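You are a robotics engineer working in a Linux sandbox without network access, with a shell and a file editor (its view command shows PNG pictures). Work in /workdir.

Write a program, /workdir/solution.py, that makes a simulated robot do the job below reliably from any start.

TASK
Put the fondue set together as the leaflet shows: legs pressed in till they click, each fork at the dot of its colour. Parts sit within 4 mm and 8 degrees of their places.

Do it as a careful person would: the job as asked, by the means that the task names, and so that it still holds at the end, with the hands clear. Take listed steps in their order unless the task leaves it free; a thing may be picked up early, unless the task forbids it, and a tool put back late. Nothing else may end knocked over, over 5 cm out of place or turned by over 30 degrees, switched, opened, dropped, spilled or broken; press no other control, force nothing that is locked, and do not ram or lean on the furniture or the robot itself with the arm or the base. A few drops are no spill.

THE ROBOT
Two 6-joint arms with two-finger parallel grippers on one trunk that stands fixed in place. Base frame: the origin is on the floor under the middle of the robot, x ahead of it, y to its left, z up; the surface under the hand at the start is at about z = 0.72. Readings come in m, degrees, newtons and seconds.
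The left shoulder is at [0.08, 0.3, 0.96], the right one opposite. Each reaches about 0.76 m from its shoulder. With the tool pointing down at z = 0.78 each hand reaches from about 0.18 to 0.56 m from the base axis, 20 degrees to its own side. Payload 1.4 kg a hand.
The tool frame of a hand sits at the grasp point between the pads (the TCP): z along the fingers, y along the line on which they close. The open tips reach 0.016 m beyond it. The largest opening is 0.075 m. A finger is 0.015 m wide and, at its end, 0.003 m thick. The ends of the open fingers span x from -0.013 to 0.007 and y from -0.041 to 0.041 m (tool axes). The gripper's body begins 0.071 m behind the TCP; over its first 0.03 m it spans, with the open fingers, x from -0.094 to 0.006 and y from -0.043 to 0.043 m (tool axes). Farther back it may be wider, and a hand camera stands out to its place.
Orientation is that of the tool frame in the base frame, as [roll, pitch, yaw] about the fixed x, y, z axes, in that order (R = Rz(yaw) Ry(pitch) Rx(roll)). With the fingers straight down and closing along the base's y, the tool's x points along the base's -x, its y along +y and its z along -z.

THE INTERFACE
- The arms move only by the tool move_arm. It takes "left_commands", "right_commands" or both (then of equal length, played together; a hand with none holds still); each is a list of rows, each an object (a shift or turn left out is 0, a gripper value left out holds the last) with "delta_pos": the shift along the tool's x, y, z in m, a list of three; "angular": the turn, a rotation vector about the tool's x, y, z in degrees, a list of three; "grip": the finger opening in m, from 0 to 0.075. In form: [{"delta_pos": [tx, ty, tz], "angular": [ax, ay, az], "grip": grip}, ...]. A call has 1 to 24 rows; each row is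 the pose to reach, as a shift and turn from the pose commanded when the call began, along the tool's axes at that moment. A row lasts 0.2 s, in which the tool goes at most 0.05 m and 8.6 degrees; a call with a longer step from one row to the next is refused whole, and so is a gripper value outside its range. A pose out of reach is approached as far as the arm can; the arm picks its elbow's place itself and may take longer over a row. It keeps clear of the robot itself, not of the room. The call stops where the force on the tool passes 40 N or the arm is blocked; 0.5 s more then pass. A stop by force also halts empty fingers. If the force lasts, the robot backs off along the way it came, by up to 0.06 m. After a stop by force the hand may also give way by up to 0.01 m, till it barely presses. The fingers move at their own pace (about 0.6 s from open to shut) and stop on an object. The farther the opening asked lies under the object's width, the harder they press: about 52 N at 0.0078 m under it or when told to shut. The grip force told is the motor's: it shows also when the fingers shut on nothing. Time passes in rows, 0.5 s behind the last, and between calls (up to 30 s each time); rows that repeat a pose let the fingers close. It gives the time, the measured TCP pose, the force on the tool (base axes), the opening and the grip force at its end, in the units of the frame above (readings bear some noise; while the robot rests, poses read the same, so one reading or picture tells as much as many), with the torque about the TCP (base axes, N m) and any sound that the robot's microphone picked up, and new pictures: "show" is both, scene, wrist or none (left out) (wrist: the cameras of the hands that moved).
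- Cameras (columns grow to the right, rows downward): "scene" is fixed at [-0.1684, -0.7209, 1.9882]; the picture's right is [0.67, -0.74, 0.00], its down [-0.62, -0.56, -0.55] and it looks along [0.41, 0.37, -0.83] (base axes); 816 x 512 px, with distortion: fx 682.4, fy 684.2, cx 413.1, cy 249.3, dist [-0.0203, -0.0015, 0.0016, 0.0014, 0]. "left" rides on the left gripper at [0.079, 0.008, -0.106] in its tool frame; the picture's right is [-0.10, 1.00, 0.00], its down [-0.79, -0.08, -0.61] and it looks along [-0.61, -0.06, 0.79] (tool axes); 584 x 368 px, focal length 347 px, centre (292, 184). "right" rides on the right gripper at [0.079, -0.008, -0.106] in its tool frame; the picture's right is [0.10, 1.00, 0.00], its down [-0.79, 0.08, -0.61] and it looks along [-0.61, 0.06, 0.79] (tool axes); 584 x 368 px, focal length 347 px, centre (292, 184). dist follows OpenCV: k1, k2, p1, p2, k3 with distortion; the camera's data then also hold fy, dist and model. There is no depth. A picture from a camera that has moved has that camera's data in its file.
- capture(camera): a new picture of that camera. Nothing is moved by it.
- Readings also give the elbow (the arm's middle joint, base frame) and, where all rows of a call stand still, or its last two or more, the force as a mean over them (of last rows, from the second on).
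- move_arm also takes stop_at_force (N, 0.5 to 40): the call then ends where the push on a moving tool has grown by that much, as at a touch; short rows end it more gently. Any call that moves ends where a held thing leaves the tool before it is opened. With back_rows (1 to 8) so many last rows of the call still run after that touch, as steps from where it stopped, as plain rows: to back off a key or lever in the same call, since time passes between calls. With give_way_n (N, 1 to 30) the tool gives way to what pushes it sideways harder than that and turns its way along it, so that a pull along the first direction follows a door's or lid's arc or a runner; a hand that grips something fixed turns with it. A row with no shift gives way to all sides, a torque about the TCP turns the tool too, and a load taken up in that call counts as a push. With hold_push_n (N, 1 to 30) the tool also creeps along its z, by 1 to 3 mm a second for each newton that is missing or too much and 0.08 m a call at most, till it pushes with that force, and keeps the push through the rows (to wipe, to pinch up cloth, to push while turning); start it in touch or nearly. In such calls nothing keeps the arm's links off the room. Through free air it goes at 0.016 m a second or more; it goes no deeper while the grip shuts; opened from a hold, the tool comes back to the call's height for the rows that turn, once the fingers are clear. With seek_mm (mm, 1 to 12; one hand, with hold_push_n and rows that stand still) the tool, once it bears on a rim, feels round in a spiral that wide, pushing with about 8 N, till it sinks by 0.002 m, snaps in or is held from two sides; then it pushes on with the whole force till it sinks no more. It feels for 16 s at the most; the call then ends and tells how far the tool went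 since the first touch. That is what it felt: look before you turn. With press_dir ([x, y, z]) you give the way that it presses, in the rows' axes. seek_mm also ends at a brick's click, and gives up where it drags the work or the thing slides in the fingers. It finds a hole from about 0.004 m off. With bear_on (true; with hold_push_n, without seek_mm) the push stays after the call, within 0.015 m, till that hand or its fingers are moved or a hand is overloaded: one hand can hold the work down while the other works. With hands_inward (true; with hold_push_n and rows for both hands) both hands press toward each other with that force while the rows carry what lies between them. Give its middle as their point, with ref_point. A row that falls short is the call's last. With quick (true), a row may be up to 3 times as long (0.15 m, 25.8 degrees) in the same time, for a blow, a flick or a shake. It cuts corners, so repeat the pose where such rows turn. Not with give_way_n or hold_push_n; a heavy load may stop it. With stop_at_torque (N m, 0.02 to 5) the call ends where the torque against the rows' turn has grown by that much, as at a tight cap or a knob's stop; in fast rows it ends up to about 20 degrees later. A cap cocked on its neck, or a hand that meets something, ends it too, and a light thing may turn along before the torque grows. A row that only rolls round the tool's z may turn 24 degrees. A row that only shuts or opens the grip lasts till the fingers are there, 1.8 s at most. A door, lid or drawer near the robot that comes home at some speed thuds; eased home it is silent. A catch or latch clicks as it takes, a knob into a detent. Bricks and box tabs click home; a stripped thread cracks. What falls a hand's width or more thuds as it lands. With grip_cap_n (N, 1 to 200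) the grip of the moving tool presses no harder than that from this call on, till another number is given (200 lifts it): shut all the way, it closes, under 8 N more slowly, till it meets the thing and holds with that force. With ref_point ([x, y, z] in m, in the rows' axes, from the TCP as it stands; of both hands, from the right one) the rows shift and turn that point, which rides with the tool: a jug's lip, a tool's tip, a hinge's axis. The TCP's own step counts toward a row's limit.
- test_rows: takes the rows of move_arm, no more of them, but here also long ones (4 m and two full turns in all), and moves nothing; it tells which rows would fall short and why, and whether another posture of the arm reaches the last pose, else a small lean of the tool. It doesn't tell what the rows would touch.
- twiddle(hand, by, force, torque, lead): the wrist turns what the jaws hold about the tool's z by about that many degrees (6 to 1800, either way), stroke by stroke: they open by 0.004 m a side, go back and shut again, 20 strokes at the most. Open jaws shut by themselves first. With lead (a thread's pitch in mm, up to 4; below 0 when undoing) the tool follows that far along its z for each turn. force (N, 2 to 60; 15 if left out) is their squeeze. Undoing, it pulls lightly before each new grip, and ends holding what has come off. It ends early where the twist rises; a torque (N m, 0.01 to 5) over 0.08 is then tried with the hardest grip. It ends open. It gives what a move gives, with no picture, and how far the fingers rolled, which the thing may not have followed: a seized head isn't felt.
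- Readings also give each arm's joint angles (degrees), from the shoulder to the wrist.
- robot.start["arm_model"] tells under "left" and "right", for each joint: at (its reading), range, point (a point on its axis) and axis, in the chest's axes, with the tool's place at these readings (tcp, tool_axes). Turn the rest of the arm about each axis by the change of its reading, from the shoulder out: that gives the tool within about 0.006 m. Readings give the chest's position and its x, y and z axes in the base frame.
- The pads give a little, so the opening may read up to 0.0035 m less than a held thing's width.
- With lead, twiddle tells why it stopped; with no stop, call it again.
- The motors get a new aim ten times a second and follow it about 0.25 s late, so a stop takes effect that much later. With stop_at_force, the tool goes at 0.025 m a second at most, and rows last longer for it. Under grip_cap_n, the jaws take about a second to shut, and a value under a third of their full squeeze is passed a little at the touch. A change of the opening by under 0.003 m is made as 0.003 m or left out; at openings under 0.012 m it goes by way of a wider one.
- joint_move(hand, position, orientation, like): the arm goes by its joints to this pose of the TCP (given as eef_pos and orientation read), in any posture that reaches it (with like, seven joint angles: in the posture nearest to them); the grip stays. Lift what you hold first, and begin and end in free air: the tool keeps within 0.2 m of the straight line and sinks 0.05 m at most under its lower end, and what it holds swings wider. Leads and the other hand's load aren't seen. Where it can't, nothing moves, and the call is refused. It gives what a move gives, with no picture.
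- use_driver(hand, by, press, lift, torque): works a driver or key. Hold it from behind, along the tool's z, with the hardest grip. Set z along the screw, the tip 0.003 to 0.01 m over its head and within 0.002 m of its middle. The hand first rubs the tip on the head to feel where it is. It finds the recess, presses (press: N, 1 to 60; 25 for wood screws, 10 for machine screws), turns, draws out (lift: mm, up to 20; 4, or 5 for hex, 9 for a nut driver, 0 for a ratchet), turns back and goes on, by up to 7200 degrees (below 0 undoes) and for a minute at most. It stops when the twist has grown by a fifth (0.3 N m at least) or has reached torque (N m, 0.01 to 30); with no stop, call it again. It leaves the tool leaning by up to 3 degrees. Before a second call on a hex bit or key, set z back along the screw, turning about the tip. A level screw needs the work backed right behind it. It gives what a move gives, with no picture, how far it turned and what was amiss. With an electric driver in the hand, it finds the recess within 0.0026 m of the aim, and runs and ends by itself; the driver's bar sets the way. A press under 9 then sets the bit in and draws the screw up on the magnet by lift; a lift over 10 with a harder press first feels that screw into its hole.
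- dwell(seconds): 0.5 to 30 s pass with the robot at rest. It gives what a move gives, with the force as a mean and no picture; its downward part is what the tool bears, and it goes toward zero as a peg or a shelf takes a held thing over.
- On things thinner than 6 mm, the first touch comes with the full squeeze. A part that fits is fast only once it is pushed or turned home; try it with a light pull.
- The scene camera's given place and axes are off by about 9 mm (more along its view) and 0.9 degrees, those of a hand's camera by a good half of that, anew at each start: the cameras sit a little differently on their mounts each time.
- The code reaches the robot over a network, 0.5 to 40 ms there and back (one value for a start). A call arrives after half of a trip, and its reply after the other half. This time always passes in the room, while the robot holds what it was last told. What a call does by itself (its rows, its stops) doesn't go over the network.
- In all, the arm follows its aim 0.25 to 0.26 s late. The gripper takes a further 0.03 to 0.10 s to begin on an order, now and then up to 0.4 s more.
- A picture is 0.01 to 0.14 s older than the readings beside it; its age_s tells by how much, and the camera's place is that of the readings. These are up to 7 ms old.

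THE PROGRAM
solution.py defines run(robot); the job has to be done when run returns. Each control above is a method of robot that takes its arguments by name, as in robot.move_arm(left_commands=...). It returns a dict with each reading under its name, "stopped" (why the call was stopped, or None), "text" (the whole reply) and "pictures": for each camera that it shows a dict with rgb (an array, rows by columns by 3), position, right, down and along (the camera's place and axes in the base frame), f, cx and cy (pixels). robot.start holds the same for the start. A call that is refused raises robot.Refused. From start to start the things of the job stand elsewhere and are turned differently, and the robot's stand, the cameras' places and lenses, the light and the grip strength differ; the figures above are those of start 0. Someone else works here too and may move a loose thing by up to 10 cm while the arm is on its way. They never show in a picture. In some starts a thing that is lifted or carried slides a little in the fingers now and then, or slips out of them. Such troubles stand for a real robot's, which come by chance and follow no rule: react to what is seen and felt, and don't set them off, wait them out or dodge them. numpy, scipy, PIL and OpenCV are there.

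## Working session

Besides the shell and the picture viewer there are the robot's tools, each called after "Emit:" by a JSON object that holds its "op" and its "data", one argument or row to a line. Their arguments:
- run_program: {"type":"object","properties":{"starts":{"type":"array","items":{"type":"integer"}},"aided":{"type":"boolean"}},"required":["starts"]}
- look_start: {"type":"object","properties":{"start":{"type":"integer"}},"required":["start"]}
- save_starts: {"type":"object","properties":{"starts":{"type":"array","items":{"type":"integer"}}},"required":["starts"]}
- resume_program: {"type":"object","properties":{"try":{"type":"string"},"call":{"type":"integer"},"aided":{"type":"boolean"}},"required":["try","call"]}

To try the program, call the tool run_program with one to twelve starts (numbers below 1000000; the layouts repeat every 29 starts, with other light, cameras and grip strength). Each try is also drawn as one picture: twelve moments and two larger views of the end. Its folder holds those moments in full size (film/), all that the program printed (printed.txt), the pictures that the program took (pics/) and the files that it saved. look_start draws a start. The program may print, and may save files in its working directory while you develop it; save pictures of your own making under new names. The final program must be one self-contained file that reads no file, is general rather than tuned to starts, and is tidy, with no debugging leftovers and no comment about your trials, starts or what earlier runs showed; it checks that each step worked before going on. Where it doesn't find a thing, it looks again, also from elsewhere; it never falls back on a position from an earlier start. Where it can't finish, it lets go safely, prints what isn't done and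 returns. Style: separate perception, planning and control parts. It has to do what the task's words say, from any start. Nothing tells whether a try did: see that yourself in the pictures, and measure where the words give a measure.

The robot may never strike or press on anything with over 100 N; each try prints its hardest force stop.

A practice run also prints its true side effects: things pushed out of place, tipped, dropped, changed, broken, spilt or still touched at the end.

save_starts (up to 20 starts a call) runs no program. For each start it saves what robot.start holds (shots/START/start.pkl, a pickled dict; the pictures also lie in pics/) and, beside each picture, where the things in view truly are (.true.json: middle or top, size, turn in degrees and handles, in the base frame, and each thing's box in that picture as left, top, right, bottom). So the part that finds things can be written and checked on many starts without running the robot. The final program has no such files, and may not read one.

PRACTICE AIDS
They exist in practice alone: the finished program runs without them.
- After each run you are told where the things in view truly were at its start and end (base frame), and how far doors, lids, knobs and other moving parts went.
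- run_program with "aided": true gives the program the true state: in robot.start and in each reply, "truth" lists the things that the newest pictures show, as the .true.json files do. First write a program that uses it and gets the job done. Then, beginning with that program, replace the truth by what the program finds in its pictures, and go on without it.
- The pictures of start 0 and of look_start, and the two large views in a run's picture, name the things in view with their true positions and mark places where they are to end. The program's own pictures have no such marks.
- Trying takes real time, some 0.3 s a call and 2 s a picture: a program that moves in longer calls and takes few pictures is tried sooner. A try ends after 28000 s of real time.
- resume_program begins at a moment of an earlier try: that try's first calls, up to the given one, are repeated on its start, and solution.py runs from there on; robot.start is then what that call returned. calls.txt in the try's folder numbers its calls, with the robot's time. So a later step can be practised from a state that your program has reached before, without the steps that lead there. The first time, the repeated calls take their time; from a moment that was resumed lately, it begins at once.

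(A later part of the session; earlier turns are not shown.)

```bash
cd /workdir && cat src/g_control.py && cat src/j_job.py
```

```text
from f_planning import *

# =============================================================================
# Control: moving the arms by what their readings tell
# =============================================================================


class Trouble(Exception):
    """A step went wrong; the job looks at how things stand and tries again."""


class Lost(Trouble):
    """A thing is not where it was thought to be."""

    def __init__(self, thing, why):
        super().__init__(why)
        self.thing = thing


class Link:
    """The robot and the last thing that it told."""

    def __init__(self, robot):
        self.robot, self.reply = robot, robot.start
        self.clicks = 0           # how many clicks have been heard

    def move(self, **arguments):
        """Moves an arm. Returns why it stopped short, or None."""
        try:
            self.reply = self.robot.move_arm(**arguments)
        except self.robot.Refused as refusal:
            raise Trouble(f"a move was refused: {refusal}") from refusal
        self.clicks += bool(re.search("heard.*(snap|click)", self.reply["text"]))
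        return self.reply["stopped"] or ("out of reach" if "out of reach" in self.reply["text"] else None)


class Arm:
    """One arm. Its methods take true poses of the tool and turn them into commands."""

    BACKLASH = np.array([0.04, 0.16, 0.08, 0.22, 0.25, 0.25])     # degrees by which friction holds each joint back

    def __init__(self, link, side):
        self.link, self.side = link, side
        self.calibration = Calibration(side)
        self.bias = np.zeros(6)           # what the last picture showed the calibration to be off by here
        self.command = self.reading
        self.aim = self.joints            # where the command holds the joints, but for the scatter of each move
        self.drag = np.zeros(6)           # how far friction now holds them back
        self.own = Room([KEEP_OUT], -np.inf)
        self.wood = np.zeros(3)           # the tint that the table has for this hand's camera
        self.claims = []                  # poses to which the tool is about to go, for the other arm to leave free
        self.part = self.held = None      # what the fingers hold, and its pose in the tool's frame
        self.width = 0.0                  # its width between the pads

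    def told(self, name):
        return self.link.reply[f"{self.side}_{name}"]

    @property
    def reading(self):
        return pose(Rotation.from_euler("xyz", self.told("orientation"), degrees=True).as_matrix(), self.told("eef_pos"))

    @property
    def joints(self):
        return solve(self.side, self.reading)[0]

    @property
    def tool(self):
        return self.truth_for(self.reading)

    @property
    def gap(self):
        return self.told("finger_gap")

    @property
    def force(self):
        return np.array(self.told("force"))

    @property
    def mount(self):
        return self.calibration.mount

    def body(self, margin=0.0):
        return arm_body(self.side, self.reading, self.tool, self.gap, margin)

    def space(self):
        """The bodies that the other arm has to keep clear of."""
        return [self.body(0.015), *(arm_body(self.side, self.reading_for(T), T, self.gap, 0.01) for T in self.claims)]

    def truth_for(self, reading):
        return nudged(self.calibration.truth(reading), self.bias)

    def reading_for(self, tool):
        return self.calibration.reading(nudged(tool, -self.bias))

    def reaches(self, tool):
        reading = self.reading_for(tool)
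        return solve(self.side, reading)[1] > SLACK and (
            reading[0, 3] > 0.33 or self.own.clearance(self.side, reading[None], 0.05)[0] > 0.002)

    @property
    def grasp(self):
        """The Grip that the fingers have on what they hold."""
        return Grip(inverse(self.held), self.width, 0.0)

    def hold(self, part):
        """Notes that a part, or none, rides with the tool from now on."""
        self.part, self.held = part, part and inverse(self.tool) @ part.pose

    def set_bias(self, bias, carry=True):
        self.bias = bias
        if self.part and carry:
            self.part.pose = self.tool @ self.held

    def play(self, commands, grip=None, **options):
        """Sends commanded poses, one a row. Returns why the arm stopped short, or None."""
        stopped = None
        for q in np.diff(solve(self.side, np.array([self.command, *commands]))[0], axis=0):
            drag = np.clip(self.drag + q, -self.BACKLASH, self.BACKLASH)
            self.aim, self.drag = self.aim + q - drag + self.drag, drag
        for first in range(0, len(commands), 24):
            steps = inverse(self.command) @ np.array(commands[first:first + 24])
            rows = [{"delta_pos": step[:3, 3].tolist(), "angular": turn_of(step[:3, :3]).tolist()} for step in steps]
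            if grip is not None:
                rows = [dict(row, grip=float(np.clip(grip, 0, OPEN))) for row in rows]
            stopped = self.link.move(**{f"{self.side}_commands": rows}, **options)
            self.command = self.reading if stopped else pose(commands[first:first + 24][-1][:3, :3], self.reading[:3, 3])
            if stopped:
                break
        surprise = apart(forward(self.side, self.aim)[0], self.reading)[0]
        self.aim += (self.joints - self.aim) * (1.0 if stopped or options else np.clip(surprise / 0.004, 0.35, 1))
        self.set_bias(self.bias)
        if self.part and ("left the tool" in (stopped or "") or self.gap < max(0.3 * self.width, self.width - 0.005)):
            part = self.part
            self.hold(None)
            raise Lost(part, f"the {part.name} slipped out of the fingers")
        return stopped

    def slide(self, tool, pace=0.012, onward=None, **options):
        """Moves straight to a pose nearby, so many metres a row, allowing for the joints' friction.

        With onward, the friction is then taken up for a move in that direction, which will so keep its line.
        """
        q = solve(self.side, self.reading_for(tool))[0]
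        free = solve(self.side, self.command)[0] - self.drag + q - self.aim
        goal = forward(self.side, free + np.where(np.abs(q - self.aim) > 0.04, self.BACKLASH * np.sign(q - self.aim), self.drag))[0]
        shares = eased(max(apart(self.command, goal)[0] / pace, np.abs(q - self.aim).max() / 3))
        commands = [between(self.command, goal, share) for share in shares]
        if onward is not None:
            ahead = solve(self.side, self.reading_for(shifted(tool, onward * 0.006)))[0] - q
            commands += [goal, forward(self.side, free + np.clip(ahead, -self.BACKLASH, self.BACKLASH))[0]]
        return self.play(commands, **options)

    def settle(self, tool, tolerance, levers=np.zeros((1, 3)), tries=3, onward=None):
        """Corrects the command till some points that ride with the tool are where this pose puts them."""
        force = self.force
        for n in range(tries):
            miss = norm((apply(tool, levers) - apply(self.tool, levers)) * (1, 1, 0.4), axis=1).max()
            if miss < tolerance and (n or onward is None) or norm(self.force - force) > 11 or self.slide(tool, onward=onward):
                return

    def follow(self, tool, stretch=0.03, **options):
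        """Moves straight to a pose, getting back on the line after each stretch."""
        start = self.tool
        count = 1 + int(apart(start, tool)[0] / stretch)
        for n in range(count):
            stopped = self.slide(between(start, tool, (n + 1) / count), **options)
            if stopped:
                raise Trouble(f"the {self.side} hand was stopped: {stopped}")

    def press(self, force, rows, path=()):
        """Creeps down till the tool pushes with this force, then keeps that push along a path of the tool."""
        steps = [self.command @ inverse(self.reading_for(path[0])) @ self.reading_for(tool) for tool in path]
        return self.play([self.command] * rows + steps, hold_push_n=force, press_dir=(-UP @ self.tool[:3, :3]).tolist())

    def travel(self, corners, pace=0.035):
        """Moves by the joints through these corners."""
        for a, b in zip(corners, corners[1:]):
            path = forward(self.side, np.linspace(a, b, 25))[0]
            rows = max(max(distance / pace, angle / (pace * 190)) for distance, angle in map(apart, path, path[1:])) * 24
            shares = eased(max(rows, np.abs(b - a).max() / 8))[:, None]
            start = solve(self.side, self.command)[0]
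            stopped = self.play(list(forward(self.side, start + (b - start) * shares)[0]))
            if stopped:
                raise Trouble(f"the {self.side} arm stopped on its way: {stopped}")

    def grip(self, gap, **options):
        return self.play([self.command], gap, **options)


def eased(rows):
    """Shares of a way, one a row, for a move that takes so many rows at full speed and starts and ends gently."""
    count = int(np.ceil(rows + (2.0 if rows > 1 else 0.0 if rows > 0 else 1.0)))
    speeds = np.minimum(np.minimum(np.arange(count), np.arange(count)[::-1]) + 1, 3)
    return np.cumsum(speeds) / speeds.sum()
from i_hands import *

# =============================================================================
# Control: the job, step by step
# =============================================================================


class Job(Worker):
    """Puts the set together."""

    MOST_TROUBLES, MOST_STEPS = 25, 120

    def __init__(self, robot):
        super().__init__(robot)
        self.planner = Planner(self.arms.values(), self.scene)
        self.seats = {}                   # the places of the steps that have been begun
        self.lost = []                    # the things that have to be found again
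        self.dragged = np.zeros(3)        # how far the hands have moved the base
        self.is_checked = True            # whether the set has been looked over since the last mishap

    def read_colours(self, seats):
        """Gives each place in the rail the fork that has the colour of its dot."""
        arm, scene, forks = self.arms["right"], self.scene, self.scene.named("fork")
        rack, caps, dots = Body(FULL_RACK, scene.rack.pose), [None] * 6, [None] * 6
        self.make_way(arm)
        for swing, slant in ((0, 50), (25, 35), (-25, 60)):
            points = np.array([apply(fork.pose, UP * 0.075) for fork in forks])
            if self.aim(arm, points, 0.27, looking(yaw_of(scene.rack.pose) - 60 + swing, slant + 5), *forks):
                view = self.snap(arm)
                if orient(view, [rack], 0.008) is not None:
                    caps = [cap_tint(view, fork, scene.things(fork)) if tint is None else tint for fork, tint in zip(forks, caps)]
                shot('caps', [view], [rack])  # dev
            points = apply(scene.base.pose, np.insert(DOTS, 2, RAIL + 1, axis=1) * MM)
            if self.aim(arm, points, 0.27, looking(yaw_of(scene.base.pose) + swing, slant - 5)):
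                view = self.look(arm)
                dots = [dot_tint(view, scene.base, dot, scene.things()) if tint is None else tint for dot, tint in zip(DOTS, dots)]
                shot('dots', [view], [scene.base])  # dev
            if all(tint is not None for tint in caps + dots):
                for seat, k in zip(seats, match_colours(caps, dots)):
                    seat.wants = forks[k]
                log('colours', match_colours(caps, dots), 'caps', np.array(caps) * 10, 'dots', np.array(dots) * 10)  # dev
                return
        raise Trouble("the colours of the forks and the dots are not all to be seen")

    def open_seats(self):
        """The empty places of the first step that is not done."""
        for name in STEPS:
            if name not in self.seats:
                seats = self.scene.seats(name)
                if name == "fork":
                    self.read_colours(seats)
                self.seats[name] = sorted(seats, key=lambda seat: -seat.at[0] if name != "fork" else -seat.at[1])
            seats = [seat for seat in self.seats[name] if all(part.seat is not seat for part in self.scene.parts)]
            if seats:
                return seats
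        return []

    def fetch(self, plan):
        """Takes a part as the plan, a function, says; plans anew if the part lies otherwise. Returns the Transfer."""
        for _ in range(2):
            part, transfer = plan()
            if not transfer:
                raise Trouble(f"there is no way to take the {part.name}")
            log('====', part.name, transfer.side, transfer.cost, 'from', part.place / MM, 'lean', 180 - tilt_of(transfer.take.tool), 'grip', transfer.grip.tool[:3, 3] / MM, 'open', transfer.take.gap / MM)  # dev
            self.planner.tried.append((part, transfer.side, transfer.grip))
            if self.approach(part, transfer):
                break
            self.planner.tried.pop()
        self.take(part, transfer)
        return transfer

    def park(self, part, transfer):
        """Takes a part and puts it down where it is better placed."""
        transfers = [transfer]
        transfer = self.fetch(lambda: (part, transfers.pop() if transfers else self.planner.between(part, transfer.rest)))
        self.set_down(self.arms[transfer.side], [transfer.rest, *self.planner.parking_places(part, transfer.rest[:3, 3])])
        checkpoint('park')  # dev

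    def shift_base(self, goal):
        haul, before = self.planner.haul(goal), self.scene.base.place
        log('==== haul', (goal[:3, 3] - before) / MM, haul and haul[0].side)  # dev
        if not haul:
            raise Trouble("the base cannot be moved")
        try:
            self.drag_base(*haul, goal)
        finally:
            self.dragged += self.scene.base.place - before
        checkpoint('haul')  # dev

    def free(self, part):
        """Moves what keeps the hands from a part, if anything does. Returns whether something was moved."""
        planner, effort = self.planner, self.planner.effort(part)
        if effort < planner.EASY:
            return False
        blocker = planner.blocker(part, effort)
        transfer = blocker and planner.relay(blocker, avoid=[Body(ELBOW_ROOM, pose(p=part.middle))])
        if transfer:
            self.park(blocker, transfer)
            return True
        goal = planner.base_aside(part, effort)
        if goal is not None:
            self.shift_base(goal)
        return goal is not None

    def fill(self, seats):
        """Brings a part to the first of these seats, or does what has to be done before that."""
        planner = self.planner
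        part, transfer = planner.direct(seats)
        cost = transfer.cost if transfer else np.inf
        if cost > planner.EASY and not (part.stuck and transfer):
            if self.free(part):
                return
            relay = planner.relay(part, seats[0], cost - planner.RELAY)
            if relay:
                self.park(part, relay)
                return
        plans = [(part, transfer)]
        transfer = self.fetch(lambda: plans.pop() if plans else planner.direct(seats))
        self.deliver(self.arms[transfer.side], seats[0])
        checkpoint(part.name)  # dev
        if norm(self.dragged) > 0.03:
            self.push_base_back()

    def push_base_back(self):
        """Slides the base back to about where it stood, as far as there is room."""
        for rest in (0.005, 0.02, 0.03):
            goal = shifted(self.scene.base.pose, unit(self.dragged) * rest - self.dragged)
            if self.planner.haul(goal):
                return self.shift_base(goal)

    def find(self, thing):
        """Finds a lost thing again; a part may turn out to sit in its place."""
        if thing is self.scene.base:
            self.relocate_base()
        else:
            taken = [part.seat for part in self.scene.parts]
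            seats = [seat for seat in self.seats.get(thing.name, ()) if seat not in taken and seat.wants in (None, thing)]
            self.search(thing, [thing.origin, *(seat.pose for seat in seats)])
            if thing.name != "leg":
                thing.seat = next((seat for seat in seats if seat.holds(thing.pose)), None)
        self.lost.remove(thing)

    def check(self):
        """Looks the set over from several sides; a part that is not in its place counts as lost."""
        scene = self.scene
        views = self.circle(scene.base.middle[None], [(True, 0, 35, 0.33), (False, 0, 40, 0.33), (True, 30, 55, 0.33)])
        views = [view for view in views if orient(view, [scene.base], 0.012, scene.things()) is not None]
        for part in scene.assembly()[1:] if views else ():
            seen = Part(part.kind, part.pose)
            share = track(views, seen, scene.things(part), 0.006, 3)
            log('check', part.name, share, (seen.place - part.seat.pose[:3, 3]) / MM, tilt_of(seen.pose))  # dev
            if share is not None and part.name != "leg" and (share < 0.25 or share > LIKELY and not part.seat.holds(seen.pose)):
                self.lost.append(part)
        shot('check', views, scene.assembly(), scene.things())  # dev
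        for part in self.lost:
            part.seat = None
        self.is_checked = True

    def step(self):
        """Does the next thing that is called for. Returns whether there was any."""
        holder = next((arm for arm in self.arms.values() if arm.part), None)
        if self.scene.base in self.lost:
            self.find(self.scene.base)
        elif holder:
            self.set_down(holder, self.planner.parking_places(holder.part, holder.part.middle))
        elif self.lost:
            self.find(self.lost[0])
        elif not self.is_checked:
            self.check()
        elif self.open_seats():
            self.fill(self.open_seats())
            self.is_checked = bool(self.scene.loose())
        else:
            return False
        return True

    def assemble(self):
        troubles = []
        for _ in range(self.MOST_STEPS):
            try:
                if not self.step():
                    return
            except Trouble as trouble:
                log('Trouble', trouble)  # dev
                troubles.append((str(trouble), len(self.scene.loose())))
                if len(troubles) > self.MOST_TROUBLES or troubles.count(troubles[-1]) > (4 if isinstance(trouble, Lost) else 2):
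                    raise
                print(f"Trying again: {trouble}.")
                if isinstance(trouble, Lost) and trouble.thing not in self.lost:
                    self.lost.append(trouble.thing)
                checkpoint('trouble')  # dev

    def finish(self):
        """Lets go of what is still held, takes the hands clear and tells what is not done."""
        for arm in self.arms.values():
            with suppress(Trouble):
                if arm.part:
                    self.set_down(arm, self.planner.parking_places(arm.part, arm.part.middle))
        for arm in self.arms.values():
            with suppress(Trouble):
                self.make_way(arm)
        seated = [part.name for part in self.scene.parts if part.seat]
        undone = [f"{kind.count - seated.count(name)} x {name}" for name, kind in KINDS.items() if seated.count(name) < kind.count]
        print(f"Not in place: {', '.join(undone)}." if undone else "The fondue set is put together.")

    def run(self):
        try:
            if not self.scene.base:  # dev
                self.survey()  # dev
                checkpoint('survey')  # dev
            #final self.survey()
            self.assemble()
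        except Trouble as trouble:
            print(f"Giving up: {trouble}.")
        self.finish()
```

```bash
cd /workdir && cat src/i_hands.py
```

```text
from h_eyes import *

# =============================================================================
# Control: taking a part, setting it down, and fitting it into its place
# =============================================================================

HOVER = 0.0025            # how far over the lip of its place a part is lined up
SPOTS = lattice((0.0036, 0.0036, 0), 0.0003)      # where its place may truly be, from where the cameras put it
SEEN = 0.35               # the share of a part's edges that shows if it is where it is thought to be


class Worker(Explorer):
    """Handles one part at a time."""

    def look(self, arm):
        """A view from a hand's camera. Where it shows the base, that corrects what is thought of the arm."""
        scene, view = self.scene, self.snap(arm)
        expected, anchors = view.pose, scene.assembly()
        if orient(view, anchors, 0.006, scene.things()) is None:
            if support([view], scene.base, scene.things())[1] < 120:
                return view
            shot('nobase', [view], anchors, scene.things())  # dev
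            if orient(view, anchors, 0.025, scene.things()) is None:
                raise Lost(scene.base, "the base is not where it was")
            log('BASE shifted', ((expected @ inverse(view.pose) @ scene.base.pose)[:3, 3] - scene.base.place) / MM)  # dev
            seen_at = scene.base.pose
            scene.move_base(expected @ inverse(view.pose) @ seen_at)
            view.pose = scene.base.pose @ inverse(seen_at) @ view.pose
        arm.set_bias(step_between(arm.calibration.truth(arm.reading), view.pose @ inverse(arm.mount)))
        return view

    def inspect(self, arm, part, reach):
        """Finds anew, with a hand's camera, a part that lies in front of the fingers."""
        by_base = BASE.distance(apply(inverse(self.scene.base.pose), [part.middle]))[0] < 0.05
        view, before = self.look(arm) if by_base else self.snap(arm), part.pose
        share = track([view], part, self.scene.things(), (reach, reach, 0.004), 1 if part.stuck else 8)
        log('inspect', part.name, share, 'moved', (part.place - before[:3, 3]) / MM, 'tilt', tilt_of(part.pose), 'bias', arm.bias[:3] / MM)  # dev
        shot('inspect', [view], [part, self.scene.base], self.scene.things())  # dev
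        if share is not None and share < 0.4:
            part.pose = before
            raise Lost(part, f"the {part.name} is not where it was")

    def approach(self, part, transfer):
        """Brings the open hand over a part and looks at it. Returns whether the part lies as the plan has it."""
        arm, stop, before = self.arms[transfer.side], transfer.take, part.pose
        self.make_way(arm)
        arm.grip(stop.gap)
        self.go(arm, shifted(stop.tool, stop.away))
        self.inspect(arm, part, 0.01)
        stop.tool = part.pose @ inverse(before) @ stop.tool
        return apart(before, part.pose)[0] < 0.003 and before[:3, 2] @ part.pose[:3, 2] > np.cos(np.radians(3))

    def take(self, part, transfer):
        """Goes down to a part, grips it and lifts it free."""
        arm, stop = self.arms[transfer.side], transfer.take
        hold = inverse(part.pose) @ stop.tool
        try:
            arm.settle(shifted(stop.tool, stop.away), 0.002, tries=2)
            arm.follow(shifted(stop.tool, unit(stop.away) * 0.008))
            self.inspect(arm, part, 0.004)
            arm.settle(part.pose @ hold, MM)
            log('at grip', (arm.tool[:3, 3] - (part.pose @ hold)[:3, 3]) / MM, arm.force)  # dev
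            arm.grip(0)
            log('gap', arm.gap / MM, transfer.grip.width / MM, arm.told('grip_force'), arm.force)  # dev
            if not -0.005 < arm.gap - transfer.grip.width < 0.003:
                raise Trouble(f"the fingers did not close on the {part.name}")
        except Trouble as trouble:
            arm.grip(stop.gap)
            arm.slide(shifted(stop.tool, stop.away))
            raise Lost(part, str(trouble)) from trouble
        part.origin, arm.width = part.pose, min(transfer.grip.width, arm.gap + MM)
        arm.hold(part)
        arm.held[1, 3] -= (arm.held @ hold)[1, 3]
        arm.follow(shifted(arm.tool, stop.lift))
        self.measure(arm, [self.snap(arm)])

    def measure(self, arm, views, bearers=()):
        """Finds how the held part sits in the fingers, and where the parts that are to bear it stand.

        Returns whether the views agree that it is in the fingers.
        """
        part, things, before = arm.part, self.scene.things(), arm.held
        for reach, angles, needed in ((0.006, (-12, -6, 6, 12), SEEN), (0.014, range(-48, 49, 8), LIKELY)):
            part.pose = arm.tool @ arm.held
            share = track(views, part, things, reach, 3, [arm.tool @ pose(rot_y(angle)) @ arm.held for angle in angles])
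            if share is None or share > needed:
                break
        is_seen = share is not None and share > needed
        if not is_seen:
            part.pose = arm.tool @ arm.held
        else:
            priors = {part: (part.pose, spread(2, 2)), **{body: (body.pose, spread((1, 1, 0.7), 0.7)) for body in bearers}}
            if len(views) > 1:
                priors.update({view: (view.pose, spread(1.5, 0.3)) for view in views})
            fit(list(product(views, [part, self.scene.base, *bearers])), priors, things, (1.5, 1, 1))
            arm.set_bias(step_between(arm.calibration.truth(arm.reading), views[0].pose @ inverse(arm.mount)), False)
            arm.hold(part)
        log('measure', len(views), share, 'slid', (arm.held - before)[:3, 3] / MM, turn_of(arm.held[:3, :3] @ before[:3, :3].T), 'bias', arm.bias[:3] / MM, 'gap', arm.gap / MM)  # dev
        shot('measure', views, [part, self.scene.base, *bearers], things)  # dev
        return is_seen or share is None

    def let_go(self, arm, stop):
        arm.hold(None)
        arm.grip(stop.gap)
        arm.slide(shifted(arm.tool, stop.away / 3))
        arm.follow(shifted(arm.tool, stop.away * 2 / 3))

    def set_down(self, arm, places):
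        """Sets the held part down at the first of these poses that its grip allows."""
        part, bodies = arm.part, self.scene.obstacles(arm.part)
        stops = (Station(arm, part.kind, raised(T, height), bodies, grips=[arm.grasp]).best(0)
                 for height in (0, 0.01, 0.025) for T in places)
        stop = next(filter(None, stops), None)
        if not stop:
            raise Trouble(f"there is no place to put the {part.name} down")
        rest = stop.tool @ arm.held
        log('set down', part.name, rest[:3, 3] / MM, tilt_of(rest))  # dev
        self.make_way(arm)
        self.go(arm, shifted(stop.tool, stop.lift))
        self.measure(arm, [self.snap(arm)])
        arm.follow(raised(rest, 0.005) @ inverse(arm.held))
        arm.press(3, 9)
        self.let_go(arm, stop)
        middle = Body(part.shape, rest).middle
        part.pose = part.kind.resting(rest[:3, :3], np.r_[middle[:2], self.scene.ground([middle])])
        self.inspect(arm, part, 0.01)

    def deliver(self, arm, seat):
        """Sets the held part in its place, lets go and backs off."""
        part = arm.part
        stops = (seat_station(arm, seat, self.scene.obstacles(part), [arm.grasp], drop).best(0) for drop in part.kind.drops)
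        stop = next(filter(None, stops), None)
        if not stop:
            raise Trouble(f"the {part.name} cannot be put in as it sits in the fingers")
        fitting = FITTINGS.get(part.name, Fitting)(self, arm, seat, stop)
        self.make_way(arm)
        self.go(arm, fitting.goal(seat.clear + 0.008))
        arm.claims = [stop.tool, shifted(stop.tool, stop.away)]
        try:
            fitting.put_in()
            self.let_go(arm, stop)
        except Trouble:
            if arm.part:
                fitting.withdraw(seat.clear + 0.008)
            raise
        finally:
            arm.claims = []
        if not fitting.is_home():
            raise Lost(part, f"the {part.name} did not stay in its place")
        part.seat = seat

    def drag_base(self, arm, hold, goal):
        """Pinches the base, the tool's pose on it being hold, and slides it to a pose."""
        base, back = self.scene.base, pose(p=(0, 0, -0.04))
        self.make_way(arm)
        arm.grip(0.04)
        self.go(arm, base.pose @ hold @ back)
        self.look(arm)
        arm.follow(base.pose @ hold)
        arm.settle(base.pose @ hold, MM)
        arm.grip(0)
        hold = inverse(base.pose) @ arm.tool
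        try:
            if arm.gap < 0.008:
                raise Trouble("the fingers did not close on the base")
            arm.follow(goal @ hold, 0.015, pace=0.005)
        finally:
            log('dragged', (arm.tool[:3, 3] - (goal @ hold)[:3, 3]) / MM, arm.force, arm.gap / MM)  # dev
            self.scene.move_base(arm.tool @ inverse(hold))
            arm.grip(0.04)
            arm.slide(arm.tool @ back)
        self.look(arm)


class Fitting:
    """One hand puts a part into its place while the other one's camera watches."""

    ATTEMPTS = 6

    def __init__(self, worker, arm, seat, stop):
        self.worker, self.arm, self.seat, self.part, self.kind = worker, arm, seat, arm.part, seat.kind
        self.eye, self.watching = worker.arms[other(arm.side)], False
        release = inverse(seat.pose) @ stop.tool @ arm.held
        self.spin, self.drop = pose(release[:3, :3]), release[2, 3]
        self.bearers = [] if seat.bearer is seat.base else [seat.bearer]
        self.foot = UP * (self.kind.shape.bounds[0, 2] + MM)
        self.levers = self.foot[None]         # the points of the part that have to be lined up
        self.spot, self.chances = np.zeros(3), np.exp(-0.5 * (norm(SPOTS, axis=1) / 0.0012) ** 2)

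    def goal(self, height):
        """The tool's pose with the part so high over its place."""
        return raised(self.seat.pose @ self.spin, height) @ inverse(self.arm.held)

    def hover(self):
        """The tool's pose with the part just over the lip of its place, at the spot that is to be tried next."""
        return shifted(self.goal(self.kind.depth + HOVER), self.spot)

    def rule_out(self, offset):
        """Notes that the part did not go in at this offset, and picks the likeliest spot that is left."""
        play = self.kind.play
        self.chances *= 1 - 0.85 * np.exp(-(norm(SPOTS[:, :2] - offset[:2], axis=1) / play) ** 4)
        fits = np.exp(-norm(SPOTS[:, None] - SPOTS, axis=2) ** 2 / (play ** 2 + (0.7 * MM) ** 2))
        self.spot = SPOTS[(fits @ self.chances).argmax()]

    @property
    def offset(self):
        """From its place to the part's lower end."""
        return apply(self.part.pose, self.foot) - apply(self.seat.pose, self.foot)

    def watch(self, swing=0, slant=50):
        """Points the free hand's camera at where the part meets its place. Returns whether it could."""
        skin = self.part.skin
        rim = skin[skin[:, 2] < skin[:, 2].min() + (0.06 if self.kind.name == "fork" else 0.008)]
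        rim = rim[::max(1, len(rim) // 12)]
        points = np.vstack([rim, rim - UP * (self.offset[2] - self.kind.depth)])
        direction = looking(bearing(points.mean(0) - SHOULDER[self.eye.side]) + swing, slant)
        moved = self.worker.aim(self.eye, points, 0.17 + 0.6 * np.ptp(rim[:, 0]), direction, self.part, self.seat.bearer)
        self.watching |= moved
        return moved

    def views(self):
        return [self.worker.look(arm) for arm in (self.arm, self.eye)[:1 + self.watching]]

    def measure(self):
        return self.worker.measure(self.arm, self.views(), self.bearers)

    def settle(self, tool, tolerance, tries):
        self.arm.settle(tool, tolerance, apply(self.arm.held, self.levers), tries, -UP)

    def withdraw(self, height):
        """Draws the part straight up till it is so high over its place."""
        if self.offset[2] < height:
            self.arm.follow(raised(self.arm.tool, height - self.offset[2]))

    def line_up(self, attempt):
        """Brings the part just over the lip of its place, by what the cameras show."""
        for n in range(3):
            if not (self.measure() or self.watch(30 * (-1) ** attempt) and self.measure()):
                raise Trouble(f"the {self.part.name} is not to be seen in the fingers")
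            miss = norm(self.offset[:2] - self.spot[:2])
            log('hover', self.offset / MM, 'tilt', tilt_of(self.part.pose), 'yaw', wrap(yaw_of(self.part.pose) - yaw_of(self.seat.pose @ self.spin)))  # dev
            if miss > 0.003:
                self.arm.slide(self.goal(max(self.offset[2], self.kind.depth + 0.005)))
            self.settle(self.hover(), 0.15 * MM + 0.3 * self.kind.play, 4)
            log('settled', self.offset / MM, 'tilt', tilt_of(self.part.pose), self.arm.force)  # dev
            if (n or attempt) and miss < 0.003:
                return

    def is_in(self):
        """Whether the part, under a light push, has sunk below the lip of its place."""
        return self.offset[2] < self.kind.depth - min(0.005, 0.5 * self.kind.depth + 0.0012)

    def enter(self, attempt):
        """Lets the part down at one spot after another, the likeliest first. Returns whether it went in."""
        for n in range(2 + attempt):
            if n:
                self.withdraw(self.kind.depth + HOVER + MM)
                self.settle(self.hover(), 0.7 * MM, 2)
            self.arm.press(4, 8)
            log('pecked', self.offset / MM, 'tilt', tilt_of(self.part.pose), self.arm.force)  # dev
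            if self.is_in():
                return True
            self.rule_out(self.offset)
        return False

    def lower(self):
        """Takes a part that is past the lip all the way down. Returns whether it is seen to be there."""
        if self.offset[2] > 0.0005:
            self.arm.press(4, 6 + int(self.offset[2] / 0.0016))
            log('pressed', self.offset / MM, 'tilt', tilt_of(self.part.pose), self.arm.force)  # dev
        is_seen = self.measure()
        log('down', self.offset / MM, 'tilt', tilt_of(self.part.pose))  # dev
        return is_seen and self.offset[2] < 0.0025 and norm(self.offset[:2]) < 0.006

    def put_in(self):
        self.watch()
        for attempt in range(self.ATTEMPTS):
            self.line_up(attempt)
            if self.enter(attempt) and self.lower():
                return
            self.withdraw(self.kind.depth + HOVER + 0.003)
        raise Trouble(f"the {self.part.name} does not go into its place")

    def is_home(self):
        """Whether the part, let go, is seen to sit in its place."""
        views, scene = self.views(), self.worker.scene
        left_at, self.part.pose = self.part.pose, self.seat.pose @ self.spin
        share = track(views, self.part, scene.things(), 0.006, 3, [left_at])
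        log('PLACED', self.part.name, share, self.offset / MM, 'tilt', tilt_of(self.part.pose), 'yaw', wrap(yaw_of(self.part.pose) - yaw_of(self.seat.pose)))  # dev
        shot('placed', views, [self.part, scene.base, *self.bearers], scene.things())  # dev
        return share is None or share > SEEN and self.seat.holds(self.part.pose)


class TinFitting(Fitting):
    """The fingers would meet the burner's rim, so the tin is let go just over the burner's floor."""

    def lower(self):
        if self.offset[2] > self.drop + MM:
            self.arm.slide(raised(self.arm.tool, self.drop - self.offset[2]))
        is_seen = self.measure()
        log('down', self.offset / MM, 'tilt', tilt_of(self.part.pose))  # dev
        return is_seen and self.offset[2] < self.drop + 0.004 and norm(self.offset[:2]) < 0.005


class CoverFitting(Fitting):
    """The cover fits too closely to be let down level."""

    ATTEMPTS, LEAN, OUT, DRAW = 8, 8.0, 0.0025, 0.004

    def enter(self, attempt):
        """Lets one side down outside the burner's rim, draws it against the rim, and levels the cover."""
        arm = self.arm
        way = unit(arm.tool[:3, 1] * (1, 1, 0)) * (-1) ** attempt
        level = self.goal(self.kind.depth + HOVER) @ arm.held

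        def tool(aside, lean):
            return nudged(level, np.r_[way * aside, np.cross(UP, way) * np.radians(lean)]) @ inverse(arm.held)

        self.settle(tool(self.OUT, self.LEAN), 0.7 * MM, 3)
        arm.press(3, 4, [*(tool(aside, self.LEAN) for aside in np.linspace(self.OUT, -self.DRAW, 7)),
                         *(tool(-self.DRAW, lean) for lean in np.linspace(self.LEAN, 0, 7)),
                         *(tool(aside, 0) for aside in np.linspace(-self.DRAW, 0, 6))])
        log('hooked', self.offset / MM, 'tilt', tilt_of(self.part.pose), arm.force)  # dev
        return self.is_in()


class LegFitting(Fitting):
    """A leg is home only once it has clicked."""

    def __init__(self, worker, *arguments):
        super().__init__(worker, *arguments)
        self.clicks = worker.link.clicks

    def lower(self):
        self.arm.press(4, 6 + max(0, int(self.offset[2] / 0.0016)))
        for force in (26, 34):
            if self.worker.link.clicks == self.clicks and self.offset[2] < 0.006:
                self.arm.press(force, 10)
                log('clicked', force, self.offset / MM, 'tilt', tilt_of(self.part.pose), self.arm.force, re.findall('heard.*', self.arm.link.reply['text']))  # dev
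        return self.worker.link.clicks > self.clicks


class ForkFitting(Fitting):
    """A fork's tip is out of its own hand's sight, so the other hand looks at it from two sides."""

    ATTEMPTS = 14

    def __init__(self, *arguments):
        super().__init__(*arguments)
        self.swings = [-45 * SIGN[self.eye.side], 25 * SIGN[self.eye.side]]

    def watch(self, swing=0, slant=60):
        self.swings.reverse()
        return super().watch(swing + self.swings[0], slant)

    def measure(self):
        views = self.views()
        if self.watch():
            views.append(self.worker.look(self.eye))
        return self.worker.measure(self.arm, views)

    def enter(self, attempt):
        """Lets the fork down once: a push turns it in the fingers, so it has to be looked at before the next."""
        offset = self.offset
        self.arm.press(2.5, 8)
        log('pecked', self.offset / MM, 'tilt', tilt_of(self.part.pose), self.arm.force)  # dev
        if not self.is_in():
            self.rule_out(offset)
        return self.is_in()

    def lower(self):
        self.arm.follow(raised(self.arm.tool, self.kind.depth - 0.025 - self.offset[2]))
        is_seen = self.measure()
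        mouth = self.seat.pose[:3, 3] - self.part.place
        log('in hole', is_seen, np.cross(mouth, self.part.pose[:3, 2]) / MM, 'tilt', tilt_of(self.part.pose))  # dev
        if not is_seen or norm(np.cross(mouth, self.part.pose[:3, 2])) > 0.005:
            return False
        self.arm.follow(self.goal(0.004))
        self.arm.press(3, 8)
        is_seen = self.worker.measure(self.arm, self.views())
        log('down', self.offset / MM, 'tilt', tilt_of(self.part.pose))  # dev
        return is_seen and norm(self.part.place - self.seat.pose[:3, 3]) < 0.008


class RingFitting(Fitting):
    """The ring's three eyes have to go over the legs' pins at once."""

    def __init__(self, worker, *arguments):
        super().__init__(worker, *arguments)
        self.bearers = worker.scene.named("leg")
        self.levers = np.insert(np.subtract(SOCKETS, CENTRE) * MM, 2, 0, axis=1)


FITTINGS = {"tin": TinFitting, "cover": CoverFitting, "leg": LegFitting, "fork": ForkFitting, "ring": RingFitting}
```

```bash
cd /workdir && cat src/f_planning.py
```

```text
from c_models import *

# =============================================================================
# Planning: grips, paths and viewpoints that are in reach and touch nothing
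# =============================================================================

SLACK = 2.5               # degrees that every joint keeps from its ends
FAR = 0.03                # clearances beyond this count as equal


def with_radius(points):
    return np.c_[points, np.zeros(len(points))]


class Room:
    """What an arm has to keep clear of."""

    def __init__(self, bodies, floor=TABLE):
        self.bodies, self.floor = [*bodies, TRUNK], floor
        self.backs = [inverse(body.pose) for body in self.bodies]
        corners = np.array([apply(body.pose, list(product(*body.shape.bounds.T))) for body in self.bodies])
        self.low, self.high = corners.min(1) - FAR, corners.max(1) + FAR

    def gaps(self, balls):
        """How far each ball (x, y, z, radius) is from everything."""
        points, radii = balls[..., :3].reshape(-1, 3), balls[..., 3].ravel()
        gaps = np.minimum(points[:, 2] - radii - self.floor, FAR)
        low, high = points - radii[:, None], points + radii[:, None]
        for k in np.flatnonzero(((self.low < high.max(0)) & (self.high > low.min(0))).all(1)):
            near = np.flatnonzero(((self.low[k] < high) & (self.high[k] > low)).all(1))
            if len(near):
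                found = self.bodies[k].shape.distance(apply(self.backs[k], points[near])) - radii[near]
                gaps[near] = np.minimum(gaps[near], found)
        return gaps.reshape(balls.shape[:-1])

    def clearance(self, side, tools, gap, load=None):
        """The least gap of hand, arm and load (points in the tool's frame) at each pose of the tool."""
        local = hand_balls(gap)
        if load is not None:
            local = np.vstack([local, with_radius(load)])
        hand = np.concatenate([apply(tools, local[:, :3]), np.tile(local[:, 3:], (len(tools), 1, 1))], -1)
        return self.gaps(np.concatenate([hand, arm_balls(side, solve(side, tools)[0])], 1)).min(1)


def posture_cost(q, slack):
    """How much a posture is disliked: near the joints' ends or the full stretch, or with a twisted wrist."""
    return 1.5 * np.exp(-slack / 7) + 0.3 * ((q[..., 4] - 90) / 40) ** 2 + 0.3 * (q[..., 5] / 80) ** 2


def crowding(clearance, wanted):
    return 2 * max(0.0, 1 - clearance / wanted) ** 2


@dataclass
class Stop:
    """A hand at a part, taking it or leaving it."""
    cost: float
    tool: np.ndarray      # the tool's pose with the part at rest
    gap: float            # the opening with which the fingers pass the part
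    away: np.ndarray      # the shift of the empty hand to where it is clear of the part
    lift: np.ndarray      # the shift of the full hand to where the part is free


class Station:
    """Finds how one hand can best work at a part that rests at a pose, for each of its grips."""

    def __init__(self, arm, kind, rest, bodies, stuck=0.0, opening=(0.02, 0.011), grips=None):
        self.arm, self.kind, self.rest, self.stuck, self.opening = arm, kind, rest, stuck, opening
        self.grips = grips or kind.grips
        self.room, self.crowded = Room(bodies), Room([*bodies, Body(kind.shape, rest)])
        self.tools = (rest @ pose(rot_z(kind.turns))) @ np.array([grip.tool for grip in self.grips])[:, None]
        centre = pose(attitude(bearing(rest[:3, 3] - SHOULDER[arm.side]), 30), rest[:3, 3])
        error = step_between(centre, arm.reading_for(centre))
        read = pose(turn(np.degrees(error[3:])) @ self.tools[..., :3, :3], self.tools[..., :3, 3] + error[:3])
        q, slack = solve(arm.side, read)
        self.costs = np.where(slack > SLACK - 2, posture_cost(q, np.maximum(slack, 0)), np.inf)
        self.bounds, self.surcharges = self.costs.min(1), np.array([grip.cost for grip in self.grips], float)
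        self.found = {}

    def best(self, index):
        """The cheapest Stop with this grip, or None."""
        if index not in self.found:
            best = None
            for k in np.argsort(self.costs[index]):
                if self.costs[index, k] >= (best.cost if best else np.inf):
                    break
                stop = self.check(self.grips[index], self.tools[index, k], self.costs[index, k])
                if stop and (not best or stop.cost < best.cost):
                    best = stop
            self.found[index] = best
        return self.found[index]

    def check(self, grip, tool, cost):
        side = self.arm.side
        gaps = [min(grip.width + extra, OPEN) for extra in self.opening]
        if self.room.clearance(side, tool[None], gaps[-1])[0] < MM or not self.arm.reaches(tool):
            return None
        inward = -heading(bearing(tool[:3, 3] - SHOULDER[side]))
        load = apply(inverse(grip.tool), self.kind.shape.skin)
        if self.stuck:
            lifts = [self.rest[:3, 2] * (self.stuck + 0.008)]
        else:
            lifts = [UP * (0.032 if self.kind.name == "tin" else 0.025) + inward * back for back in (0, 0.015, -0.02, 0.035, -0.04)]
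        lift, lift_cost = self.way_out(tool, lifts, lambda tools: min(
            self.room.clearance(side, tools, grip.width).min(), 2 * self.room.gaps(with_radius(apply(tools[-1], load))).min()))
        if lift is None:
            return None
        top = apply(self.rest, self.kind.shape.skin)[:, 2].max() - tool[2, 3] + 0.028
        ways = [unit(way) for way in (UP * 0.4 - tool[:3, 2], UP, -tool[:3, 2], UP + inward)]
        aways = [way * min(top / max(way[2], 0.1), 0.055 if way[2] < 0.95 else top) for way in ways]
        best = None
        for n, gap in enumerate(gaps):
            away, away_cost = self.way_out(tool, aways, lambda tools: min(
                self.room.clearance(side, tools, gap).min(), 3 * self.crowded.clearance(side, tools, gap).min()))
            if away is not None and (not best or cost + lift_cost + away_cost + 0.3 * n < best.cost):
                best = Stop(cost + lift_cost + away_cost + 0.3 * n, tool, gap, away, lift)
                if away_cost < 0.3:
                    break
        return best

    def way_out(self, tool, shifts, clearance_of):
        """The best of these shifts of the tool, and its cost."""
        best = None, np.inf
        for n, shift in enumerate(shifts):
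            if 0.15 * n < best[1] and self.arm.reaches(shifted(tool, shift)):
                clearance = clearance_of(shifted(tool, np.linspace(0, 1, 3 + int(norm(shift) / 0.02))[:, None] * shift))
                if clearance > MM and 0.15 * n + crowding(clearance, 0.006) < best[1]:
                    best = shift, 0.15 * n + crowding(clearance, 0.006)
        return best


@dataclass
class Transfer:
    """One hand takes a part and sets it down elsewhere."""
    cost: float
    side: str
    grip: Grip
    take: Stop
    leave: Stop
    rest: np.ndarray      # where the part is to come to rest


def best_transfer(sources, targets, limit=np.inf):
    """The cheapest Transfer under the limit between Stations, which are given for each hand."""
    options = sorted((source.surcharges[k] + source.bounds[k] + target.bounds[k], n, k)
                     for n, (source, target) in enumerate(zip(sources, targets))
                     for k in range(len(source.bounds)))
    best = None
    for bound, n, k in options:
        if bound >= (best.cost if best else limit):
            break
        take = sources[n].best(k)
        leave = take and targets[n].best(k)
        if leave:
            cost = sources[n].surcharges[k] + take.cost + leave.cost
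            if cost < (best.cost if best else limit):
                best = Transfer(cost, sources[n].arm.side, sources[n].grips[k], take, leave, targets[n].rest)
    return best


def seat_station(arm, seat, bodies, grips=None, drop=None):
    drop = seat.kind.drops[0] if drop is None else drop
    return Station(arm, seat.kind, raised(seat.pose, drop), bodies, seat.clear - drop, (0.014, 0.008), grips)


class Planner:
    """Chooses which hand brings which part where."""

    EASY = 3.0            # a transfer that costs more is not made if there is a better way
    RELAY = 1.5           # what it costs to put a part down and take it up again

    def __init__(self, arms, scene):
        self.arms, self.scene = list(arms), scene
        self.tried = []           # the part, hand and grip of each transfer so far; a second try had better differ

    def sources(self, part, *gone):
        """How each hand can take a part where it lies, once some other things are gone."""
        stations = [Station(arm, part.kind, part.pose, self.scene.obstacles(part, *gone), part.stuck) for arm in self.arms]
        for station, (moved, side, grip) in product(stations, self.tried):
            if moved is part and side == station.arm.side:
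                station.surcharges += [0.1 + 0.4 * (apart(grip.tool, g.tool)[1] < 8) for g in station.grips]
        return stations

    def effort(self, part, *gone):
        """What it costs to take a part at all."""
        sources = self.sources(part, *gone)
        transfer = best_transfer(sources, sources)
        return (transfer.cost + transfer.grip.cost) / 2 if transfer else np.inf

    def direct(self, seats):
        """The part for the first of these seats, chosen so that the others can follow, and its Transfer or None."""
        parts = [seats[0].wants] if seats[0].wants else self.scene.loose(seats[0].kind.name)
        sources, transfers = [self.sources(part) for part in parts], []
        for n, seat in enumerate(seats[:len(parts)]):
            bodies = self.scene.obstacles(*parts) + [Body(seat.kind.shape, earlier.pose) for earlier in seats[:n]]
            targets = [seat_station(arm, seat, bodies) for arm in self.arms]
            transfers.append([best_transfer(source, targets) for source in sources])
        costs = [[min(transfer.cost if transfer else np.inf, 2 * self.EASY) for transfer in row] for row in transfers]
        costs[0] = np.multiply(costs[0], 1.3)       # the easy ones first: that makes room for the others
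        k = linear_sum_assignment(costs)[1][0]
        return parts[k], transfers[0][k]

    def between(self, part, rest):
        """The Transfer of a part to a pose on bare ground, or None."""
        return best_transfer(self.sources(part), [Station(arm, part.kind, rest, self.scene.obstacles(part)) for arm in self.arms])

    def parking_places(self, part, near, avoid=()):
        """Poses in which a part can rest for a while on bare, level ground; roomy ones near a point first."""
        scene, kind = self.scene, part.kind
        spots = lattice((0.18, 0.42, 0), 0.03) + (0.43, scene.base.place[1] + 0.03, 0)
        spots[:, 2] = scene.ground(spots)
        room = Room([*scene.things(part), *avoid], -np.inf)
        if kind.is_rod or tilt_of(part.pose) > 135:
            ways = [rot_z(yaw) @ rot_y(90) for yaw in range(0, 360, 45)]
        else:
            ways = rot_z([0] if len(kind.turns) == len(ROUND) else np.arange(0, 360 / len(kind.turns), 40))
        places = []
        for R in ways:
            poses = np.array([kind.resting(R, spot) for spot in spots])
            skins = apply(poses, kind.shape.skin[::max(1, len(kind.shape.skin) // 40)])
            under = scene.ground((spots[:, None] + 1.25 * (skins - spots[:, None])).reshape(-1, 3)).reshape(len(spots), -1)
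            space = room.gaps(np.insert(skins, 3, 0.035, axis=2)).min(1) + 0.035
            on_table = TABLE_TOP.distance(apply(inverse(scene.rack.pose), spots)) <= 0
            worth = np.where((np.ptp(under, axis=1) < MM) & (space > 0.012) & on_table,
                             space - 0.1 * norm(spots - near, axis=1), -np.inf)
            for _ in range(max(2, 8 // len(ways))):
                k = worth.argmax()
                if np.isfinite(worth[k]):
                    places.append((worth[k], poses[k]))
                worth[norm(spots - spots[k], axis=1) < 0.08] = -np.inf
        return [T for _, T in sorted(places, key=lambda place: -place[0])]

    def relay(self, part, seat=None, limit=np.inf, avoid=()):
        """The Transfer to a parking place, chosen so that the part can well go on from there to its seat; or None."""
        sources, bodies, best = self.sources(part), self.scene.obstacles(part), None
        targets = seat and [seat_station(arm, seat, bodies) for arm in self.arms]
        for T in self.parking_places(part, (part.middle + self.scene.base.place) / 2, avoid):
            middles = [Station(arm, part.kind, T, bodies) for arm in self.arms]
            first = best_transfer(sources, middles, limit)
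            second = first and best_transfer(middles, targets or middles, limit - first.cost)
            if second:
                best, limit = first, first.cost + second.cost - 0.3
        return best

    def blocker(self, part, effort):
        """The loose part, if any, that is worth moving to lessen the effort of taking this one."""
        neighbours = [body for body in self.scene.loose() if body is not part and not body.stuck
                      and norm(body.middle - part.middle) < 0.15 + body.shape.radius]
        efforts = [self.effort(part, body) for body in neighbours]
        return neighbours[np.argmin(efforts)] if min(efforts, default=np.inf) < effort - self.RELAY else None

    def haul(self, goal):
        """The arm, and its tool's pose on the base, that can best drag the base to a pose by a socket or a leg."""
        scene, options = self.scene, []
        way = np.array([between(scene.base.pose, goal, share) for share in np.linspace(0, 1, 6)])
        room, rest = Room(scene.obstacles()), Room(scene.things(*scene.assembly()), -np.inf)
        gaps = rest.gaps(np.insert(apply(way, BASE.skin), 3, 0, axis=2)).min(1)
        if gaps.min() < min(0.008, gaps[0] - MM):
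            return None
        for at, tilt, azimuth in product(SOCKETS, (10, 25, 40), range(0, 360, 15)):
            has_leg = any(part.seat and part.seat.at[:2] == at for part in scene.named("leg"))
            hold = pinch((*at, BOARD + (40 if has_leg else 3.5)), azimuth, tilt, 8)
            for arm in self.arms:
                q, slack = solve(arm.side, way @ hold)
                if slack.min() > 3 * SLACK:
                    lever = np.cross(scene.base.pose[:3, :2] @ at * MM, unit(goal[:3, 3] - scene.base.place))[2]
                    options.append((posture_cost(q, slack).max() + 10 * abs(lever) + has_leg, arm, hold))
        for _, arm, hold in sorted(options, key=lambda option: option[0]):
            approach = scene.base.pose @ hold @ pose(p=np.linspace((0, 0, 0), (0, 0, -0.04), 4))
            if (room.clearance(arm.side, approach, 0.04).min() > 0.003 and all(map(arm.reaches, way @ hold))
                    and rest.clearance(arm.side, way @ hold, 0.04).min() > 0.008):
                return arm, hold
        return None

    def base_aside(self, part, effort):
        """The pose, if any, to which it is worth dragging the base to lessen the effort of taking a part."""
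        scene, start, best = self.scene, self.scene.base.pose, (effort - self.RELAY, None)
        least = self.effort(part, *scene.assembly())
        shifts = lattice((0.12, 0.06, 0), (0.02, 0.03, 1))
        for shift in sorted(shifts[shifts[:, 0] <= 0], key=norm)[1:]:
            if least + 15 * norm(shift) < best[0] and self.haul(shifted(start, shift)):
                scene.move_base(shifted(start, shift))
                best = min(best, (self.effort(part) + 15 * norm(shift), scene.base.pose), key=lambda b: b[0])
                scene.move_base(start)
        return best[1]


def detours(side, start, goal):
    """Joint angles through which a way from one pose to another might lead."""
    poses = []
    middle = forward(side, (solve(side, start)[0] + solve(side, goal)[0]) / 2)[0]
    for T in (start, goal, middle):
        inward = -heading(bearing(T[:3, 3] - SHOULDER[side]))
        poses += [shifted(T, UP * up + inward * back) for up in (0.025, 0.06, 0.11, 0.17) for back in (0, 0.04, 0.11)]
        poses += [shifted(T, UP * up - inward * 0.05) for up in (0.04, 0.11, 0.17)]
        poses += [shifted(T, -T[:3, 2] * back) for back in (0.04, 0.09)]
        poses += [pose(attitude(bearing(-inward), 30), SHOULDER[side] - inward * out + UP * 0.07) for out in (0.33, 0.45)]
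    q, slack = solve(side, np.array(poses))
    return q[slack > SLACK]


def creep_out(arm, tool, room, gap, load):
    """Joint angles along a chain of short steps that leads from a tight spot up into the open."""
    dice, chain, reading = np.random.default_rng(0), [], arm.reading_for(tool)
    for _ in range(9):
        shifts, turns = dice.normal(0, 0.013, (150, 3)) + UP * 0.012, Rotation.from_rotvec(dice.normal(0, 0.05, (150, 3)))
        q, slack = solve(arm.side, pose(turns.as_matrix() @ reading[:3, :3], reading[:3, 3] + shifts))
        tools = pose(turns.as_matrix() @ tool[:3, :3], tool[:3, 3] + shifts)[slack > SLACK][:50]
        if not len(tools):
            break
        k = np.argmax(0.03 * np.log(np.clip(room.clearance(arm.side, tools, gap, load), 1e-5, 0.022)) + tools[:, 2, 3])
        chain.append(q[slack > SLACK][k])
        tool, reading = tools[k], forward(arm.side, chain[-1])[0]
    return np.reshape(chain, (-1, 6))


class Roadmap:
    """Postures of an arm, the first two being the ends of a way, and the search for that way among them."""

    def __init__(self, arm, q, room, gap, load, cruise):
        self.side, self.q, self.room, self.gap, self.load, self.cruise = arm.side, q, room, gap, load, cruise
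        nodes = forward(arm.side, q)[0]
        self.ends, self.own = nodes[:2], arm.own
        self.errors = np.array([step_between(T, arm.truth_for(T)) for T in nodes])
        self.at_ends = room.clearance(arm.side, np.array([arm.truth_for(T) for T in self.ends]), gap, load)
        self.own_at_ends = min(self.own.clearance(arm.side, self.ends, gap).min() - MM, 0.004)
        self.lengths = norm(nodes[:, None, :3, 3] - nodes[:, :3, 3], axis=2) + 0.0015 * np.abs(q[:, None] - q).max(2)

    def is_clear(self, a, b, margin):
        """Whether a leg keeps the margin and the cruising height; near the ends it may be tighter and lower."""
        share = np.linspace(0, 1, 3 + int(self.lengths[a, b] / 0.018))[:, None]
        read = forward(self.side, self.q[a] + (self.q[b] - self.q[a]) * share)[0]
        error = self.errors[a] + (self.errors[b] - self.errors[a]) * share
        tools = pose(Rotation.from_rotvec(error[:, 3:]).as_matrix() @ read[:, :3, :3], read[:, :3, 3] + error[:, :3])
        offsets = read[:, None, :3, 3] - self.ends[:, :3, 3]
        lowest = self.ends[:, 2, 3] + self.errors[:2, 2] + 0.6 * norm(offsets[..., :2], axis=2) - 0.008
        needed = np.minimum(self.at_ends * 0.7, self.at_ends - MM) + 0.2 * norm(offsets, axis=2) * margin / 0.02
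        return ((tools[:, 2, 3] >= np.minimum(lowest.min(1), self.cruise)).all()
                and (self.room.clearance(self.side, tools, self.gap, self.load) >= np.minimum(needed.min(1), margin)).all()
                and (self.own.clearance(self.side, read, self.gap) >= self.own_at_ends).all())

    def search(self, margin):
        """The postures at the corners of the shortest clear way, or None."""
        costs, passed = self.lengths + 0.05, set()
        for _ in range(300):
            before = dijkstra(costs, indices=1, return_predecessors=True)[1]
            if before[0] < 0:
                break
            way = [0]
            while way[-1] != 1:
                way.append(before[way[-1]])
            for a, b in sorted(set(zip(way, way[1:])) - passed, key=min):
                if not self.is_clear(a, b, margin):
                    costs[a, b] = costs[b, a] = 0
                    break
                passed.add((a, b))
            else:
                return self.q[way]
        return None


def route(arm, goal, room, gap, load=None, cruise=0.81):
    """The joint angles at the corners of a clear way to a pose of the tool, or None."""
    ends = np.array([arm.reading, arm.reading_for(goal)])
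    q = np.vstack([solve(arm.side, ends)[0], detours(arm.side, *ends)])
    for margin, is_tight in ((0.02, False), (0.014, True), (0.009, False), (0.005, False)):
        if is_tight:
            q = np.vstack([q, *(creep_out(arm, T, room, gap, load) for T in (arm.tool, goal))])
        tools = np.array([arm.truth_for(T) for T in forward(arm.side, q)[0]])
        clearances = room.clearance(arm.side, tools, gap, load)
        free = clearances >= min(0.7 * clearances[:2].min(), clearances[:2].min() - MM, margin)
        corners = Roadmap(arm, q[free], room, gap, load, cruise).search(margin)
        if corners is not None:
            return corners
    return None


SIGHT = unit(np.array([-0.42, 0, 0.907]))     # the middle of what the fingers leave free, in the tool's axes


def viewpoints(arm, points, room, distance, direction, screens=()):
    """Poses from which the hand's camera sees most of some points, about from this distance and in this direction."""
    side, target = arm.side, points.mean(0)
    out = bearing(target - SHOULDER[side])
    swing, tilt, far = np.array(list(product(range(-70, 71, 10), range(-30, 71, 10), (0.85, 1, 1.2, 1.45, 1.8)))).T
    R = attitude(out + swing, tilt)
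    cameras = target - R @ SIGHT * (distance * far)[:, None]
    tools = pose(R, cameras - R @ arm.mount[:3, 3])
    q, slack = solve(side, tools)
    costs = posture_cost(q, np.maximum(slack, 0)) + 12 * np.log(far) ** 2 + 12 * (1 - R @ SIGHT @ unit(direction))
    found = []
    for k in np.argsort(costs):
        if len(found) >= 3 and costs[k] > sorted(found)[2][0]:
            break
        if slack[k] > SLACK + 3 and room.clearance(side, tools[k:k + 1], arm.gap)[0] > 0.02 and arm.reaches(tools[k]):
            hidden = np.zeros(len(points), bool)
            for body in screens:
                back = inverse(body.pose)
                hidden |= body.shape.hides(apply(back, cameras[k]), apply(back, points))
            if not hidden.all():
                found.append((costs[k] + 8 * hidden.mean(), k))
    return [tools[k] for _, k in sorted(found)[:3]]


def looking(azimuth, slant):
    """The direction of a look that slants from straight down toward the azimuth."""
    return heading(azimuth) * np.sin(np.radians(slant)) - UP * np.cos(np.radians(slant))
```

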